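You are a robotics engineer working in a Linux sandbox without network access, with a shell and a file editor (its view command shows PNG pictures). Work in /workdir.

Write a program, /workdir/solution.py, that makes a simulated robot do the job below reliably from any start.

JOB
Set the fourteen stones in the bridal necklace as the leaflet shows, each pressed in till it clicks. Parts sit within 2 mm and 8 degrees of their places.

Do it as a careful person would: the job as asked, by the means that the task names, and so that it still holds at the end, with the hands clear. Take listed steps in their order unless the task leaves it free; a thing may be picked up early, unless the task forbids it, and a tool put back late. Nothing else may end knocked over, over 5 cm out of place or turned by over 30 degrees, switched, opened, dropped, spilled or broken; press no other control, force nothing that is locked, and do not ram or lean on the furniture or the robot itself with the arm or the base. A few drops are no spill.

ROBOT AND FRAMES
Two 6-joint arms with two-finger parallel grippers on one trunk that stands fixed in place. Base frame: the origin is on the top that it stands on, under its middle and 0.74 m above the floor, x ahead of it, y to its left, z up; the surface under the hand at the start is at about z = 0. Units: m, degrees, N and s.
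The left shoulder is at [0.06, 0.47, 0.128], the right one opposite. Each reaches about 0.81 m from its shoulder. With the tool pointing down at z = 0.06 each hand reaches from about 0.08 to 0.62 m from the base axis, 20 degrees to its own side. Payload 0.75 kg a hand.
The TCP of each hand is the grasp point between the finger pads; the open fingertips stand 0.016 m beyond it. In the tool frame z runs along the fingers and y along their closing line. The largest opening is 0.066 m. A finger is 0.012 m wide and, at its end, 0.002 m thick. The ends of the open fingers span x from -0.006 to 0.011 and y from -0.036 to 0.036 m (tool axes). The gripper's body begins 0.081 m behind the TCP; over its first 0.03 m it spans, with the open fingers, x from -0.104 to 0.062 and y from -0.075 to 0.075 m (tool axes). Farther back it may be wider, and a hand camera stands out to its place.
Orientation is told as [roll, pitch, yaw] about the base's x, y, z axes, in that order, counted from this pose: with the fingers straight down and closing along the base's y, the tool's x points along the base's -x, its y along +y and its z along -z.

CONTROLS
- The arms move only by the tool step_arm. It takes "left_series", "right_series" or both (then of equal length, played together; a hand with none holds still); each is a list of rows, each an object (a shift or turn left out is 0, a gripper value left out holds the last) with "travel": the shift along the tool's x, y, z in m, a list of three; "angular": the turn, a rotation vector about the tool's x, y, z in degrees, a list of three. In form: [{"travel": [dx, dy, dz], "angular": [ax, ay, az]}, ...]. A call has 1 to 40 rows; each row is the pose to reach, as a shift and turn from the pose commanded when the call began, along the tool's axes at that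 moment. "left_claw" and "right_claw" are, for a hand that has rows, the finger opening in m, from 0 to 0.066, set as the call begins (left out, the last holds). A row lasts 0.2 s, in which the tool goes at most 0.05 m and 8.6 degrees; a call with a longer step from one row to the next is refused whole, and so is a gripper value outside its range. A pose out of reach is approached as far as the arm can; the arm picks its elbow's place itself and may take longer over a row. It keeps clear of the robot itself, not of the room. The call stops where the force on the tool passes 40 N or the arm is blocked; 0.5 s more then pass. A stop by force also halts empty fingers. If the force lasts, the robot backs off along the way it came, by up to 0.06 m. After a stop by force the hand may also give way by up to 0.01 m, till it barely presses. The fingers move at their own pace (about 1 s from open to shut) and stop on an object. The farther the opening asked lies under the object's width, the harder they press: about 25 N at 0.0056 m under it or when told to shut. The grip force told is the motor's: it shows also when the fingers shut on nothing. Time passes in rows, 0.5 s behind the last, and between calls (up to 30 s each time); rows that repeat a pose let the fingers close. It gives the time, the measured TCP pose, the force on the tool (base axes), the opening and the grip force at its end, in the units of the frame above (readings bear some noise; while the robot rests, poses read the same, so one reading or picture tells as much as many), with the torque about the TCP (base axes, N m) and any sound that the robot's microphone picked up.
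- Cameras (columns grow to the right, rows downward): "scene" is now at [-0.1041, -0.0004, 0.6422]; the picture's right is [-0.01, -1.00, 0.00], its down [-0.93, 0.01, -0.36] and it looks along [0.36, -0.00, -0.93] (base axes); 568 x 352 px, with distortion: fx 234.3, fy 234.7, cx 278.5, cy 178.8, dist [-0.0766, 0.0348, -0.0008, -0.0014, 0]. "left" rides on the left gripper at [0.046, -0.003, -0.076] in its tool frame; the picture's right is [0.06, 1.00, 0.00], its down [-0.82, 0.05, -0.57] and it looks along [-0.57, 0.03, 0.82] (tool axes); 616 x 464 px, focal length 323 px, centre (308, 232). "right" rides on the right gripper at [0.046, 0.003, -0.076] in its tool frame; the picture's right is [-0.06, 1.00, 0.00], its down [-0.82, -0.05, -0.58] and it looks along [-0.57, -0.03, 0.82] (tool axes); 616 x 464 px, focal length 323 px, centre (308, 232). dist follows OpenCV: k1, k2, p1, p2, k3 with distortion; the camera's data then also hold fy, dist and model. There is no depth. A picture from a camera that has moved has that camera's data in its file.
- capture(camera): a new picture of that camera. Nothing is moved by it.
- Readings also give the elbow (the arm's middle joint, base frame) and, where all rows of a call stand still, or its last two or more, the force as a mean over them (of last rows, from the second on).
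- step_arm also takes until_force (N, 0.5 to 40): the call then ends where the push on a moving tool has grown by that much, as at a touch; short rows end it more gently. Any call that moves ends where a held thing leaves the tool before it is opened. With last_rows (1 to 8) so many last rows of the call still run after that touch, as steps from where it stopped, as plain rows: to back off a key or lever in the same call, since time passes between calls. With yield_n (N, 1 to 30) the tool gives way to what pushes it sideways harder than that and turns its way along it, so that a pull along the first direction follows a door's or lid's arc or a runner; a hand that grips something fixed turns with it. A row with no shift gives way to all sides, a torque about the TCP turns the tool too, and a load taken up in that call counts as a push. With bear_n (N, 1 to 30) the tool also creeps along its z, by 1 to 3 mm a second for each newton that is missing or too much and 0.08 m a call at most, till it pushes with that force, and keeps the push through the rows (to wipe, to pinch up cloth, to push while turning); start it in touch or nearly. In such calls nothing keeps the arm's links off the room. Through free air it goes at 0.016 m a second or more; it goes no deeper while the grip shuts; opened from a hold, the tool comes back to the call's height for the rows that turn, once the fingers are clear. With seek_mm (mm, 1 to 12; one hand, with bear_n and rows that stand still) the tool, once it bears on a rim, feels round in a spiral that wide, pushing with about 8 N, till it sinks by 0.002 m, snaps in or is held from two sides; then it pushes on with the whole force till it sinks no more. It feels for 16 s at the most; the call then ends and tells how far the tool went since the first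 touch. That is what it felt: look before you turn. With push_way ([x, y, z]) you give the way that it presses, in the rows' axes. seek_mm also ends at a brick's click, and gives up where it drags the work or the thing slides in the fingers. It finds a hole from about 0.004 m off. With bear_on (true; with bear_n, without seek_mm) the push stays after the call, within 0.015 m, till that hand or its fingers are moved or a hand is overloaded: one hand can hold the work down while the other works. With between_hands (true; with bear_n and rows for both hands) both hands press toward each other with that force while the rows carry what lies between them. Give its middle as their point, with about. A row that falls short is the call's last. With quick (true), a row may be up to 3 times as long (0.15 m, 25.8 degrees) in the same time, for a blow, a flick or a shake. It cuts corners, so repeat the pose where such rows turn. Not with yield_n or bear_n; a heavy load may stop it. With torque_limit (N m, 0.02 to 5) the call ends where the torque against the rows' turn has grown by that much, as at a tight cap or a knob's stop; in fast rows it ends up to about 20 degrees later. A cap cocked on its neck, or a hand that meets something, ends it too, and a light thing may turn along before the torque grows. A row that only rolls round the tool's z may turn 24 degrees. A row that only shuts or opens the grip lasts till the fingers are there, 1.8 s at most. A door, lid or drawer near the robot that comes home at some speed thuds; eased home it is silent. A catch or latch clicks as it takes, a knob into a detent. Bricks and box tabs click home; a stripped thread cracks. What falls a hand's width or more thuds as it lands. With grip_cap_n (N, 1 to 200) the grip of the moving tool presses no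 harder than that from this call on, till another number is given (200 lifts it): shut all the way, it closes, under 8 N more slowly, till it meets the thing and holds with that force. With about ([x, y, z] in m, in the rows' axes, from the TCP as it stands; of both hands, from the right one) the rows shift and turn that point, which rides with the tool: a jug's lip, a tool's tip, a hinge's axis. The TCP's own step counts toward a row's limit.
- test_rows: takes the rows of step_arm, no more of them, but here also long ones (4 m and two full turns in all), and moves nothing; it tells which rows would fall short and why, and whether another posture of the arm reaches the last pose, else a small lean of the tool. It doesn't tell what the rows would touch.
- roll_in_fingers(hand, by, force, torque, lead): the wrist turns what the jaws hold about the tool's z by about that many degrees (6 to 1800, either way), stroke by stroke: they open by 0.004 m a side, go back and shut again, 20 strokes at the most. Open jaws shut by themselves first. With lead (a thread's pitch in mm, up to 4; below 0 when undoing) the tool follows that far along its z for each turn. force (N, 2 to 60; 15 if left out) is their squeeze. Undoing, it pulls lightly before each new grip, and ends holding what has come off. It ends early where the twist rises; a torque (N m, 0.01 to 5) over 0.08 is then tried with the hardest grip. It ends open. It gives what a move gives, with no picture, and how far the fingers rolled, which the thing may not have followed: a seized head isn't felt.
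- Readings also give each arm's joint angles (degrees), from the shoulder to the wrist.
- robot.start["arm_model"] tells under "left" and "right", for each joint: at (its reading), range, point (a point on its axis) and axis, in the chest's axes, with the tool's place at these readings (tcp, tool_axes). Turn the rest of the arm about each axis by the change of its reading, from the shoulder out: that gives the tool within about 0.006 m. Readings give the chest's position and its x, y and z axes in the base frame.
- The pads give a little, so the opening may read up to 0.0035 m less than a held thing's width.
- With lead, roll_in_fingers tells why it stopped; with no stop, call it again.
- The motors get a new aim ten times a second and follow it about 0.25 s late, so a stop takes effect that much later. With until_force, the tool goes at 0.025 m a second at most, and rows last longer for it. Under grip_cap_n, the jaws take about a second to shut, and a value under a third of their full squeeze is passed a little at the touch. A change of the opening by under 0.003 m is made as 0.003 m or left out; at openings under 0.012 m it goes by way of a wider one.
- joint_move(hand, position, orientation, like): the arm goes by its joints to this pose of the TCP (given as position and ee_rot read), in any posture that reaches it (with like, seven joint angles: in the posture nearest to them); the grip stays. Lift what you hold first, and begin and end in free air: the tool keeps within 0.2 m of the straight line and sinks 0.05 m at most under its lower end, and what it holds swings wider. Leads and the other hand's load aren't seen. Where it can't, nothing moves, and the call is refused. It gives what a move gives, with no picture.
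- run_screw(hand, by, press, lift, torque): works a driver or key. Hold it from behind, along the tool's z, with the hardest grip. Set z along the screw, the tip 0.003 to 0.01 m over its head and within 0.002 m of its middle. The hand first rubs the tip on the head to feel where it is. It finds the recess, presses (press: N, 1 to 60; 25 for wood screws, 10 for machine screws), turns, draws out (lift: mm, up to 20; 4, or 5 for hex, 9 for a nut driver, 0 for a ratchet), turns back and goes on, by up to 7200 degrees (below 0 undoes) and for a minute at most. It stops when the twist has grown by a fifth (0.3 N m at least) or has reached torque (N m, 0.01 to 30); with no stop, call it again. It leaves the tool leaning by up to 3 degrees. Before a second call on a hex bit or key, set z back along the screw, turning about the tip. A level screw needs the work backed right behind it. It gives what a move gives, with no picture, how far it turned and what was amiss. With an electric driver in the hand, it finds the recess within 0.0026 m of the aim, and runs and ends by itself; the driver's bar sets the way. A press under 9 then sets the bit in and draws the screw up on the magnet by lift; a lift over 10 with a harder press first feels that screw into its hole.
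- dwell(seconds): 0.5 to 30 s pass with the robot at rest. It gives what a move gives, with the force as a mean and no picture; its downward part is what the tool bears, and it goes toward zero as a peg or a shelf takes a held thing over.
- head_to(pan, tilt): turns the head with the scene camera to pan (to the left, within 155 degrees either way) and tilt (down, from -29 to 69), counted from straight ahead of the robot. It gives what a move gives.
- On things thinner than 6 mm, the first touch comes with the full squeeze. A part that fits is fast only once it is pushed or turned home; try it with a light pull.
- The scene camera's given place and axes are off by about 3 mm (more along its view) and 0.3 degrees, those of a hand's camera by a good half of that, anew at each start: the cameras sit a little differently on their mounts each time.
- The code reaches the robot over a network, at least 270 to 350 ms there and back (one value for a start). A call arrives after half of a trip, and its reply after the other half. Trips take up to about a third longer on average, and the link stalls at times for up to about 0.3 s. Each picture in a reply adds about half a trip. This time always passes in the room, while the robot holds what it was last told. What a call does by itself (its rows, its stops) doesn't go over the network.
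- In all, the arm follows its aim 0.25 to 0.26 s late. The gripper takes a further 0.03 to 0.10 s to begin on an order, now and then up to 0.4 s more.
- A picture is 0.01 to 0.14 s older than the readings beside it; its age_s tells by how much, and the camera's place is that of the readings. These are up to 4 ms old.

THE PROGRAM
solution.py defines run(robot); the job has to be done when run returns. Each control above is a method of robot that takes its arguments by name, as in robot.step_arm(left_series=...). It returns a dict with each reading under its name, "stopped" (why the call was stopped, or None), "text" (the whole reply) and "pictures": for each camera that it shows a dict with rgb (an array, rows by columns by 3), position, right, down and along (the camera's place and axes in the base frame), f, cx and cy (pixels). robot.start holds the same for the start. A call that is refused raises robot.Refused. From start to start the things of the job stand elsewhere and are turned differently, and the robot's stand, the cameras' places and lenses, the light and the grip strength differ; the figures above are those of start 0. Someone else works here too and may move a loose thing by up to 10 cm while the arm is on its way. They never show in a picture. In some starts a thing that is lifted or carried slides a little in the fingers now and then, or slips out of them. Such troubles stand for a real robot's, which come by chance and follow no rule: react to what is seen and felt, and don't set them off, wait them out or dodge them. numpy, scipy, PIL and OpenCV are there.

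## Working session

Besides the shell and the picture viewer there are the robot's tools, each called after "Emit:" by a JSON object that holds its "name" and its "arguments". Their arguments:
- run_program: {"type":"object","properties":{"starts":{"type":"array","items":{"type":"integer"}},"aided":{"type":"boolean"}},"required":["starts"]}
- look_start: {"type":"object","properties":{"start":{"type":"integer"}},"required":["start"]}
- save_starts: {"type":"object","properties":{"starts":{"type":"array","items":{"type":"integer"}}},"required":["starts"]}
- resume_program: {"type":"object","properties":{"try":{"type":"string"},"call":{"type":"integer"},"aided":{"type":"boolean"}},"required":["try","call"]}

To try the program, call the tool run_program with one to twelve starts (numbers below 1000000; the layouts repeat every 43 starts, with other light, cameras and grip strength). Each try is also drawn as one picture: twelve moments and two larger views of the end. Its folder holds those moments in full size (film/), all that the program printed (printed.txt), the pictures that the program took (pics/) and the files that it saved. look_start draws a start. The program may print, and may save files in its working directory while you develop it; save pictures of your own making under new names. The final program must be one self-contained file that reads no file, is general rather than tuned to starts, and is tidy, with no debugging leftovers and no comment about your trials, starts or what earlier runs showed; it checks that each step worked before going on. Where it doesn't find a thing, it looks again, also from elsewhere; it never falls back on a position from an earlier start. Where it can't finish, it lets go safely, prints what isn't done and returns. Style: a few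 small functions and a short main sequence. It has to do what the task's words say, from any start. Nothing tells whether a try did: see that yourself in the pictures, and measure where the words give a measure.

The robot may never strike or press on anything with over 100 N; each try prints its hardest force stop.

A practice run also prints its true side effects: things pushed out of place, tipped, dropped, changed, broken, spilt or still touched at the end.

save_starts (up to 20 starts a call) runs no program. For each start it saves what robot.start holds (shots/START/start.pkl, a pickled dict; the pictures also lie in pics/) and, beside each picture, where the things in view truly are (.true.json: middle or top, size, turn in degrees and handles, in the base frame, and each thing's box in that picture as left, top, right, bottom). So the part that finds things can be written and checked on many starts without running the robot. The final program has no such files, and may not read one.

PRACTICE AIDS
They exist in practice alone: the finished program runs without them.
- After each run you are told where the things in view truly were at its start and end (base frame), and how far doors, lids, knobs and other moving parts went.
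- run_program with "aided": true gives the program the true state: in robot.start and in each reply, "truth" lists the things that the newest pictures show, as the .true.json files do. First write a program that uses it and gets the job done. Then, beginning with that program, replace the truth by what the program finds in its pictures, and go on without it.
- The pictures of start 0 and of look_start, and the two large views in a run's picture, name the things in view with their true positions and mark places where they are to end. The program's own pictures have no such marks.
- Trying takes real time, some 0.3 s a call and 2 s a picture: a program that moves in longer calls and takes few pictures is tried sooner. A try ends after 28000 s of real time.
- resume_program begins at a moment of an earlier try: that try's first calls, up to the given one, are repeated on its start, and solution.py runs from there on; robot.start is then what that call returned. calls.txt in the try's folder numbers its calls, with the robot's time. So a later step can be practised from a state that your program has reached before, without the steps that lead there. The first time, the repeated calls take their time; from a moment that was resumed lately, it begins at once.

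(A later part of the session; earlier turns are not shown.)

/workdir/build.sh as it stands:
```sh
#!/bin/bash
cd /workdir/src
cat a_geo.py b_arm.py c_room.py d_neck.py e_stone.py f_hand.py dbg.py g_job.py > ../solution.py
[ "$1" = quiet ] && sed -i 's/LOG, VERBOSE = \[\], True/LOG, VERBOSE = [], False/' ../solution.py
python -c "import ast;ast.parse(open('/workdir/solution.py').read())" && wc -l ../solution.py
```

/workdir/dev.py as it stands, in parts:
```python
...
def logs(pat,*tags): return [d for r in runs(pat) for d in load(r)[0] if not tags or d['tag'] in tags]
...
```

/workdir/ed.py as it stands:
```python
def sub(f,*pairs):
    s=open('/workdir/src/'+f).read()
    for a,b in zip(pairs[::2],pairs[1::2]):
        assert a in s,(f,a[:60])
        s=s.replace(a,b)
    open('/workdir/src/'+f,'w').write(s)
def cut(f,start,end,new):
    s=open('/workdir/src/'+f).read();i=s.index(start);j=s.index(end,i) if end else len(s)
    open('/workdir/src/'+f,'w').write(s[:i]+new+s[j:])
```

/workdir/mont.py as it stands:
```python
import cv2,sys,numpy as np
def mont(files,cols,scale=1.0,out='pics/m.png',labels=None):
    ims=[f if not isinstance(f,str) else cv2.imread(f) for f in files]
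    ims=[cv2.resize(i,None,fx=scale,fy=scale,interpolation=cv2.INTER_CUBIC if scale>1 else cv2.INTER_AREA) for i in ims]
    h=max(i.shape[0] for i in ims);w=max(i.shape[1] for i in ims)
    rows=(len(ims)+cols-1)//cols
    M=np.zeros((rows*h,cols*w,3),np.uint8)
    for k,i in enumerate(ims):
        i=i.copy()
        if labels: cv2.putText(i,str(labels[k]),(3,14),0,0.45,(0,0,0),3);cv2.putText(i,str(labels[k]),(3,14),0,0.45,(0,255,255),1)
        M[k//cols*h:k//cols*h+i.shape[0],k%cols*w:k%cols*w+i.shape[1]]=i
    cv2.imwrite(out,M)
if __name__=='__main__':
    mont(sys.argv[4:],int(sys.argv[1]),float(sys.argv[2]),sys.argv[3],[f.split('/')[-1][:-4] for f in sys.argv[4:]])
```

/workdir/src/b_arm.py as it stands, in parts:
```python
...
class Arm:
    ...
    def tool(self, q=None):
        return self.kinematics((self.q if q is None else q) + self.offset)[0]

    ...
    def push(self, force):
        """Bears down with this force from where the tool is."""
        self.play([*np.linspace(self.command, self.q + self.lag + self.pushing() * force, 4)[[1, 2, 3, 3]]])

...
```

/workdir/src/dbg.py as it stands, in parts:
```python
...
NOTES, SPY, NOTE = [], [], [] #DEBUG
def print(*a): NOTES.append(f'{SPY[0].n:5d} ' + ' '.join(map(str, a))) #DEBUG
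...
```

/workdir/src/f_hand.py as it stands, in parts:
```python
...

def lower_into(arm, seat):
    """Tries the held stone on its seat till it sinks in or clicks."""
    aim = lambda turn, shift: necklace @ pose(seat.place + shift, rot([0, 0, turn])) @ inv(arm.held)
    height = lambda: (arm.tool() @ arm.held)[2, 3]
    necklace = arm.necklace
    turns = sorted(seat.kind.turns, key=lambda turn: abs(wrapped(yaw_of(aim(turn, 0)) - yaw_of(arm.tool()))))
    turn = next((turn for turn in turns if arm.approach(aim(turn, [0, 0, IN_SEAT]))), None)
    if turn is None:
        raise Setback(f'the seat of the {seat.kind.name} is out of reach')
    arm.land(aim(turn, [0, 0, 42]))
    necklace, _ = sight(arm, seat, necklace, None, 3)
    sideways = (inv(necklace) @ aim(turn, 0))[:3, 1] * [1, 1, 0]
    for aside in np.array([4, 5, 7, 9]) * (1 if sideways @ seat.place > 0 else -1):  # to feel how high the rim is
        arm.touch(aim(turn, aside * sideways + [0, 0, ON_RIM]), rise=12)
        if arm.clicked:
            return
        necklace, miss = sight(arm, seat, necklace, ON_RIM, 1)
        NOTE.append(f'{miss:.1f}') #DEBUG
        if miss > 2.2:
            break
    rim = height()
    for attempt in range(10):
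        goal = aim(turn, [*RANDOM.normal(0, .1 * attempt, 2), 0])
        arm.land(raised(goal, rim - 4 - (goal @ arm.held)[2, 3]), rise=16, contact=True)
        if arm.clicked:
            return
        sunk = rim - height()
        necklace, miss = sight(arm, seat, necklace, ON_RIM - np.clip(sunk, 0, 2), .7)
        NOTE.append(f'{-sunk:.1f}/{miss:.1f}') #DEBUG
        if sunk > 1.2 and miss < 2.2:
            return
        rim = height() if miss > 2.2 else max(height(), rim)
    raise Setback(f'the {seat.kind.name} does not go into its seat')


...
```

View /workdir/pics/m.png

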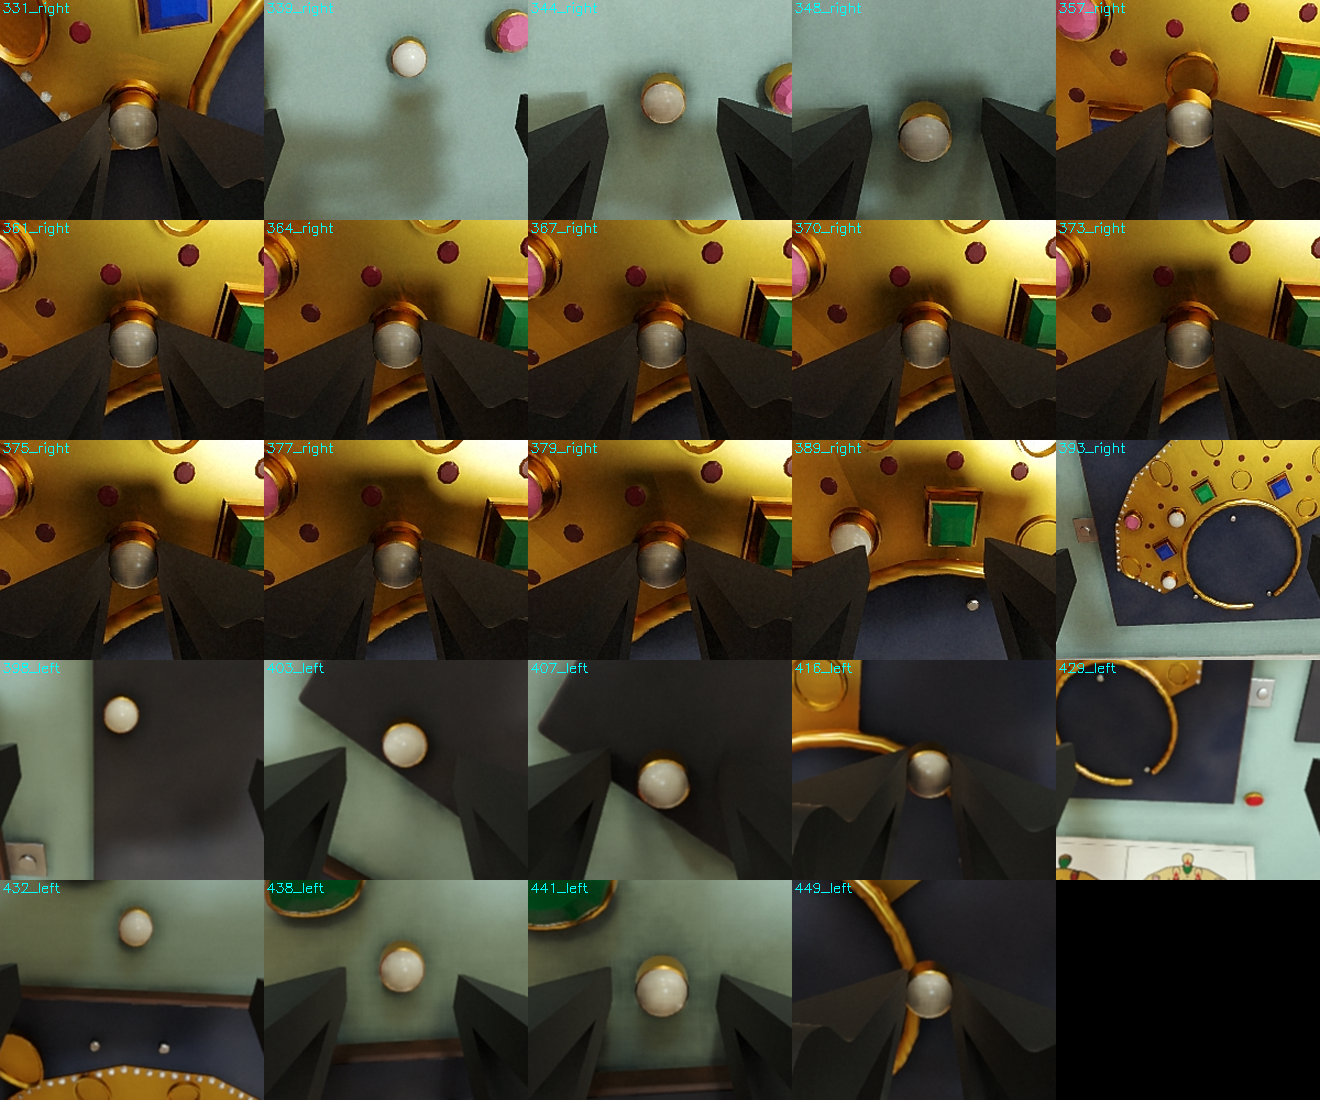

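```bash
cd /workdir && python - <<'E'
import glob,os
for run,lo,hi in(('034_start205',527,536),('034_start208',357,364)):
    fs=sorted(int(os.path.basename(p).split('_')[0]) for p in glob.glob(f'runs/{run}/pics/*.png') if '/000_' not in p)
    calls=[l.split() for l in open(f'runs/{run}/calls.txt')]
    caps=[int(c[0]) for c in calls if c[3]=='capture']
    m=dict(zip(fs,caps));print(run,len(fs),len(caps))
    print([' '.join(c) for c in calls if m[lo]<=int(c[0])<=m[hi]])
from dev import *
from collections import Counter
print(Counter((d['name'],str(d['heard'])[:70]) for d in logs('022,023,024,035','heard')))
E
cat > solution.py <<'E'
def run(robot):
    s=robot.start
    print(s.get('heard'), s['text'][-300:].replace('\n',' | '))
    side='left' if s['left_position'][2]<s['right_position'][2] else 'right'
    def show(r):
        print('  ',r['time'],r[side+'_position'],r[side+'_ft_force'],r.get('heard'),[t['centre'] for t in r.get('truth') or [] if 'pearl' in t['name'] and abs(t['centre'][2]-.022)<.004])
    print(s[side+'_position'])
    r=robot.dwell(seconds=.5); show(r)
    r=robot.capture(camera=side); print([(t['name'],t['centre']) for t in r['truth'] if 'pearl' in t['name'] or 'neckl' in t['name']])
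    r=robot.dwell(seconds=2); show(r)
E
```

```text
034_start205 199 199
['478 676.4 s capture', '479 679.2 s step_arm', '480 680.2 s step_arm', '481 681.2 s step_arm', '482 682.3 s step_arm', '483 682.6 s capture', '484 685.5 s step_arm', '485 686.6 s step_arm', '486 686.9 s capture']
034_start208 213 213
['315 463.9 s capture', '316 466.7 s step_arm', '317 467.7 s step_arm', '318 468.8 s step_arm', '319 469.1 s capture', '320 472.1 s step_arm', '321 473.1 s step_arm', '322 473.4 s capture']
Counter({('step_arm', 'snap'): 533, ('step_arm', 'pop'): 3})
```

Emit:
{"name": "resume_program", "arguments": {"try": "034_start205", "call": 482, "aided": true}}

```text
start 205: the program ran to its end; ended at 687 s after 3 calls; force stops 0; side effects: nk stone6 is still touched; picture: runs/036_start205/film.png
truly, at the start (base frame, m): green square stone middle [0.403, -0.238, 0.006], turned -42.0 degrees; blue square stone middle [0.359, 0.269, 0.006], turned 72.0 degrees; blue square stone middle [0.23, 0.418, 0.006], turned -159.0 degrees; white pearl stone middle [0.222, -0.252, 0.012], turned -4.0 degrees; white pearl stone middle [0.235, -0.308, 0.012], turned -103.0 degrees; white pearl stone middle [0.149, 0.176, 0.006], turned -56.0 degrees; white pearl stone middle [0.462, 0.265, 0.006], turned 51.0 degrees; pink round stone middle [0.254, -0.263, 0.012], turned 148.0 degrees; pink round stone middle [0.044, -0.15, 0.006], turned -151.0 degrees; red oval stone middle [0.063, -0.054, 0.006], turned 136.0 degrees; red oval stone middle [0.131, 0.074, 0.006], turned 7.0 degrees; red oval stone middle [0.386, -0.134, 0.006], turned 21.0 degrees; red oval stone middle [0.069, 0.274, 0.006], turned 131.0 degrees; green pear stone middle [0.258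, -0.128, 0.006], turned -52.0 degrees; bridal necklace middle [0.273, 0.02, 0.015], turned -90.0 degrees; bead mat middle [0.243, 0.275, 0.003], turned -90.0 degrees
truly, at the end (base frame, m): green square stone middle [0.251, 0.021, 0.02], turned 0.0 degrees; blue square stone middle [0.279, 0.079, 0.02], turned 90.0 degrees; blue square stone middle [0.278, -0.037, 0.02], turned -180.0 degrees; white pearl stone middle [0.258, -0.011, 0.02], turned -104.0 degrees; white pearl stone middle [0.258, 0.053, 0.02], turned 51.0 degrees; pink round stone middle [0.24, -0.046, 0.02], turned 155.0 degrees; red oval stone middle [0.063, -0.054, 0.006], turned 136.0 degrees; red oval stone middle [0.131, 0.074, 0.006], turned 7.0 degrees; red oval stone middle [0.386, -0.134, 0.006], turned 21.0 degrees; red oval stone middle [0.069, 0.274, 0.006], turned 131.0 degrees; green pear stone middle [0.258, -0.128, 0.006], turned -52.0 degrees; bridal necklace middle [0.274, 0.021, 0.015], turned -90.0 degrees; bead mat middle [0.243, 0.275, 0.003], turned -90.0 degrees; bead mat middle [0.239, -0.258, 0.003], turned -91.0 degrees; leaflet middle [0.543, -0.021, 0.133], turned -86.0 degrees; eid gift carton middle [0.614, -0.44, 0.1], turned 93.0 degrees
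None ht_joint angles: [12.9, -18.3, 0.0, 116.0, 0.2, 84.5, 9.9] | right_elbow: [0.0231, -0.4781, 0.432] | left joints allow a turn about the tool's z of: [310.0, -40.0] | chest position: [-0.0001, 0.0001, 0.1279] | chest axes: [[1.0, 0.0, 0.0001], [0.0, 1.0, 0.0], [-0.0001, 0.0, 1.0]] | head pan, tilt: [0.0, 58.1]
[0.2606, 0.0618, 0.0386]
   683.6 [0.2601, 0.062, 0.0375] [-0.1, 0.4, 12.6] snap [[0.308, -0.051, 0.02], [0.258, -0.011, 0.02], [0.309, 0.092, 0.02], [0.258, 0.053, 0.02]]
[('white pearl stone', [0.308, -0.051, 0.02]), ('white pearl stone', [0.258, -0.011, 0.02]), ('white pearl stone', [0.309, 0.092, 0.02]), ('white pearl stone', [0.258, 0.053, 0.02]), ('bridal necklace', [0.274, 0.021, 0.015])]
   686.8 [0.2601, 0.062, 0.0375] [-0.9, 0.4, 12.0] None [[0.308, -0.051, 0.02], [0.258, -0.011, 0.02], [0.309, 0.092, 0.02], [0.258, 0.053, 0.02]]
```

Emit:
{"name": "resume_program", "arguments": {"try": "034_start208", "call": 318, "aided": true}}

```text
start 208: the program ran to its end; ended at 474 s after 3 calls; force stops 0; side effects: nk stone3 is still touched; picture: runs/037_start208/film.png
truly, at the start (base frame, m): green square stone middle [0.433, -0.139, 0.006], turned -178.0 degrees; blue square stone middle [0.145, 0.306, 0.006], turned 50.0 degrees; blue square stone middle [0.113, 0.099, 0.006], turned 166.0 degrees; white pearl stone middle [0.391, -0.22, 0.006], turned -94.0 degrees; white pearl stone middle [0.263, -0.255, 0.012], turned -163.0 degrees; white pearl stone middle [0.245, 0.21, 0.012], turned 58.0 degrees; white pearl stone middle [0.403, 0.364, 0.006], turned -58.0 degrees; pink round stone middle [0.455, -0.208, 0.006], turned 113.0 degrees; pink round stone middle [0.177, -0.246, 0.012], turned 176.0 degrees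; red oval stone middle [0.394, -0.292, 0.006], turned -147.0 degrees; red oval stone middle [0.435, 0.279, 0.006], turned 25.0 degrees; red oval stone middle [0.216, -0.228, 0.012], turned -149.0 degrees; red oval stone middle [0.438, 0.169, 0.006], turned -178.0 degrees; green pear stone middle [0.149, -0.003, 0.006], turned -154.0 degrees; bridal necklace middle [0.323, 0.02, 0.015], turned -90.0 degrees; bead mat middle [0.249, -0.245, 0.003], turned -60.0 degrees
truly, at the end (base frame, m): green square stone middle [0.301, 0.019, 0.02], turned -180.0 degrees; blue square stone middle [0.329, 0.077, 0.02], turned -179.0 degrees; white pearl stone middle [0.308, -0.013, 0.02], turned -92.0 degrees; white pearl stone middle [0.245, 0.21, 0.012], turned 58.0 degrees; white pearl stone middle [0.403, 0.364, 0.006], turned -58.0 degrees; pink round stone middle [0.291, -0.048, 0.02], turned -179.0 degrees; red oval stone middle [0.394, -0.292, 0.006], turned -147.0 degrees; red oval stone middle [0.435, 0.279, 0.006], turned 25.0 degrees; red oval stone middle [0.217, -0.228, 0.012], turned -149.0 degrees; red oval stone middle [0.438, 0.169, 0.006], turned -178.0 degrees; green pear stone middle [0.149, -0.003, 0.006], turned -154.0 degrees; bridal necklace middle [0.324, 0.019, 0.015], turned -90.0 degrees; bead mat middle [0.293, 0.275, 0.003], turned -90.0 degrees; roller ball middle [0.24, 0.545, 0.018], turned 0.0 degrees; bead mat middle [0.249, -0.245, 0.003], turned -60.0 degrees; roller ball middle [0.24, 0.585, 0.018], turned 0.0 degrees
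None ce: 28.2 | right_joint angles: [60.0, 38.2, 0.0, 68.9, 2.7, 72.8, 51.6] | right_elbow: [0.1759, -0.269, 0.3271] | right joints allow a turn about the tool's z of: [120.0, -220.0] | chest position: [-0.0, -0.0, 0.128] | chest axes: [[1.0, 0.0, 0.0], [0.0, 1.0, 0.0], [0.0, 0.0, 1.0]] | head pan, tilt: [0.1, 58.1]
[0.3118, -0.0154, 0.0391]
   470.1 [0.312, -0.0153, 0.0375] [-0.6, 0.9, 7.8] snap [[0.308, -0.013, 0.02], [0.359, -0.052, 0.02]]
[('white pearl stone', [0.308, -0.013, 0.02]), ('white pearl stone', [0.359, -0.052, 0.02]), ('white pearl stone', [0.245, 0.21, 0.012]), ('white pearl stone', [0.403, 0.364, 0.006]), ('bridal necklace', [0.324, 0.019, 0.015])]
   473.4 [0.312, -0.0153, 0.0375] [-0.8, 0.6, 7.7] None [[0.308, -0.013, 0.02], [0.359, -0.052, 0.02]]
```

```bash
cd /workdir && cat > solution.py <<'E'
import time
def run(robot):
    s=robot.start
    side='left' if s['left_position'][2]<s['right_position'][2] else 'right'
    def show(n,r):
        print(n,r.get('time'),r.get(side+'_position'),r.get('heard'),'snap' in r['text'])
    show('start',s)
    if side=='left':
        r=robot.capture(camera=side); show('capture',r); print(list(r), r['text'][:300])
        time.sleep(.5)
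    else:
        time.sleep(2)
    show('dwell',robot.dwell(seconds=.5))
    show('dwell',robot.dwell(seconds=.5))
E
```

```text
(no output)
```

Emit:
{"name": "resume_program", "arguments": {"try": "034_start205", "call": 482}}

```text
start 205: the program ran to its end; ended at 686 s after 3 calls; force stops 0; side effects: nk stone6 is still touched; picture: runs/038_start205/film.png
truly, at the start (base frame, m): green square stone middle [0.403, -0.238, 0.006], turned -42.0 degrees; blue square stone middle [0.359, 0.269, 0.006], turned 72.0 degrees; blue square stone middle [0.23, 0.418, 0.006], turned -159.0 degrees; white pearl stone middle [0.222, -0.252, 0.012], turned -4.0 degrees; white pearl stone middle [0.235, -0.308, 0.012], turned -103.0 degrees; white pearl stone middle [0.149, 0.176, 0.006], turned -56.0 degrees; white pearl stone middle [0.462, 0.265, 0.006], turned 51.0 degrees; pink round stone middle [0.254, -0.263, 0.012], turned 148.0 degrees; pink round stone middle [0.044, -0.15, 0.006], turned -151.0 degrees; red oval stone middle [0.063, -0.054, 0.006], turned 136.0 degrees; red oval stone middle [0.131, 0.074, 0.006], turned 7.0 degrees; red oval stone middle [0.386, -0.134, 0.006], turned 21.0 degrees; red oval stone middle [0.069, 0.274, 0.006], turned 131.0 degrees; green pear stone middle [0.258, -0.128, 0.006], turned -52.0 degrees; bridal necklace middle [0.273, 0.02, 0.015], turned -90.0 degrees; bead mat middle [0.243, 0.275, 0.003], turned -90.0 degrees
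truly, at the end (base frame, m): green square stone middle [0.251, 0.021, 0.02], turned 0.0 degrees; blue square stone middle [0.279, 0.079, 0.02], turned 90.0 degrees; blue square stone middle [0.278, -0.037, 0.02], turned -180.0 degrees; white pearl stone middle [0.258, -0.011, 0.02], turned -104.0 degrees; white pearl stone middle [0.258, 0.053, 0.02], turned 51.0 degrees; pink round stone middle [0.24, -0.046, 0.02], turned 155.0 degrees; red oval stone middle [0.063, -0.054, 0.006], turned 136.0 degrees; red oval stone middle [0.131, 0.074, 0.006], turned 7.0 degrees; red oval stone middle [0.386, -0.134, 0.006], turned 21.0 degrees; red oval stone middle [0.069, 0.274, 0.006], turned 131.0 degrees; green pear stone middle [0.258, -0.128, 0.006], turned -52.0 degrees; bridal necklace middle [0.274, 0.021, 0.015], turned -90.0 degrees; bead mat middle [0.243, 0.275, 0.003], turned -90.0 degrees; bead mat middle [0.239, -0.258, 0.003], turned -91.0 degrees; leaflet middle [0.543, -0.021, 0.133], turned -86.0 degrees; eid gift carton middle [0.614, -0.44, 0.1], turned 93.0 degrees
start 682.3 [0.2606, 0.0618, 0.0386] None False
capture None None None False
['stopped', 'text', 'taken', 'pictures'] taken
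dwell 684.6 [0.2603, 0.062, 0.0375] None False
dwell 685.9 [0.2603, 0.062, 0.0375] None False
```

Emit:
{"name": "resume_program", "arguments": {"try": "034_start208", "call": 318}}

```text
start 208: the program ran to its end; ended at 474 s after 2 calls; force stops 0; side effects: nk stone3 is still touched; picture: runs/039_start208/film.png
truly, at the start (base frame, m): green square stone middle [0.433, -0.139, 0.006], turned -178.0 degrees; blue square stone middle [0.145, 0.306, 0.006], turned 50.0 degrees; blue square stone middle [0.113, 0.099, 0.006], turned 166.0 degrees; white pearl stone middle [0.391, -0.22, 0.006], turned -94.0 degrees; white pearl stone middle [0.263, -0.255, 0.012], turned -163.0 degrees; white pearl stone middle [0.245, 0.21, 0.012], turned 58.0 degrees; white pearl stone middle [0.403, 0.364, 0.006], turned -58.0 degrees; pink round stone middle [0.455, -0.208, 0.006], turned 113.0 degrees; pink round stone middle [0.177, -0.246, 0.012], turned 176.0 degrees; red oval stone middle [0.394, -0.292, 0.006], turned -147.0 degrees; red oval stone middle [0.435, 0.279, 0.006], turned 25.0 degrees; red oval stone middle [0.216, -0.228, 0.012], turned -149.0 degrees; red oval stone middle [0.438, 0.169, 0.006], turned -178.0 degrees; green pear stone middle [0.149, -0.003, 0.006], turned -154.0 degrees; bridal necklace middle [0.323, 0.02, 0.015], turned -90.0 degrees; bead mat middle [0.249, -0.245, 0.003], turned -60.0 degrees
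truly, at the end (base frame, m): green square stone middle [0.301, 0.019, 0.02], turned -180.0 degrees; blue square stone middle [0.329, 0.077, 0.02], turned -179.0 degrees; white pearl stone middle [0.308, -0.013, 0.02], turned -92.0 degrees; white pearl stone middle [0.245, 0.21, 0.012], turned 58.0 degrees; white pearl stone middle [0.403, 0.364, 0.006], turned -58.0 degrees; pink round stone middle [0.291, -0.048, 0.02], turned -179.0 degrees; red oval stone middle [0.394, -0.292, 0.006], turned -147.0 degrees; red oval stone middle [0.435, 0.279, 0.006], turned 25.0 degrees; red oval stone middle [0.217, -0.228, 0.012], turned -149.0 degrees; red oval stone middle [0.438, 0.169, 0.006], turned -178.0 degrees; green pear stone middle [0.149, -0.003, 0.006], turned -154.0 degrees; bridal necklace middle [0.324, 0.019, 0.015], turned -90.0 degrees; bead mat middle [0.293, 0.275, 0.003], turned -90.0 degrees; roller ball middle [0.24, 0.545, 0.018], turned 0.0 degrees; bead mat middle [0.249, -0.245, 0.003], turned -60.0 degrees; roller ball middle [0.24, 0.585, 0.018], turned 0.0 degrees
start 468.8 [0.3118, -0.0154, 0.0391] None False
dwell 472.1 [0.312, -0.0153, 0.0375] snap True
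dwell 473.4 [0.312, -0.0153, 0.0375] None False
```

```bash
cd /workdir && python - <<'E'
from ed import *
sub('f_hand.py','''ON_RIM]), rise=12)
        if arm.clicked:
            return
''','''ON_RIM]), rise=12)
        if has_clicked(arm):
            return
''','''rise=16, contact=True)
        if arm.clicked:
            return
''','''rise=16, contact=True)
        if has_clicked(arm):
            return
''','''def lower_into(arm, seat):
''','''def has_clicked(arm):
    """Eases off and listens once more: a click that came while a picture is taken would not be reported."""
    if not arm.clicked:
        z = arm.tool()[2, 3] #DEBUG
        arm.push(0)
        NOTE.append(f'(e{arm.tool()[2, 3] - z:+.1f}{" LATE" * arm.clicked})') #DEBUG
    return arm.clicked


def lower_into(arm, seat):
''')
E
./build.sh; grep -l "did not click" runs/02[2-4]*/notes.txt runs/035*/notes.txt; grep -B3 -A4 "pop" runs/035_start202/notes.txt | cut -c1-200
```

```text
1235 ../solution.py
runs/023_start98/notes.txt
  672   pick r pink round at [235.  17.  18.] tilt 0 q 0.66 fit 1 lean 0 dz -0.0 open -1.5 held [ 2.5 -0.  16. ]
  687   insert r pink round [-83. -67.] 3.1 -0.2/2.5 -2.0/0.6 True
  708   pick r red oval at [147. -49.   6.] tilt 1 q 0.63 fit 1 lean 0 dz -0.6 open -1.5 held [ 2.5 -0.  15.6]
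  719    call 719 step_arm heard: pop pop
  726   insert r red oval [-45. -97.] 1.3 2.7 -2.1/0.8 True
  767   press r red oval 0.4 [-1.4  0.   1.6] [-0.7  0.   1.6] [-0.3 -0.5  1.6] [ 0.3 -0.4  1.7] False
  782   pick r red oval at [ 418. -380.    6.] tilt 0 q 0.79 fit 1 lean 0 dz -0.5 open -1.5 held [ 3.1  0.  16.6]
  796   insert r red oval [-104.  -24.] 5.1 -2.0/0.3 True
```

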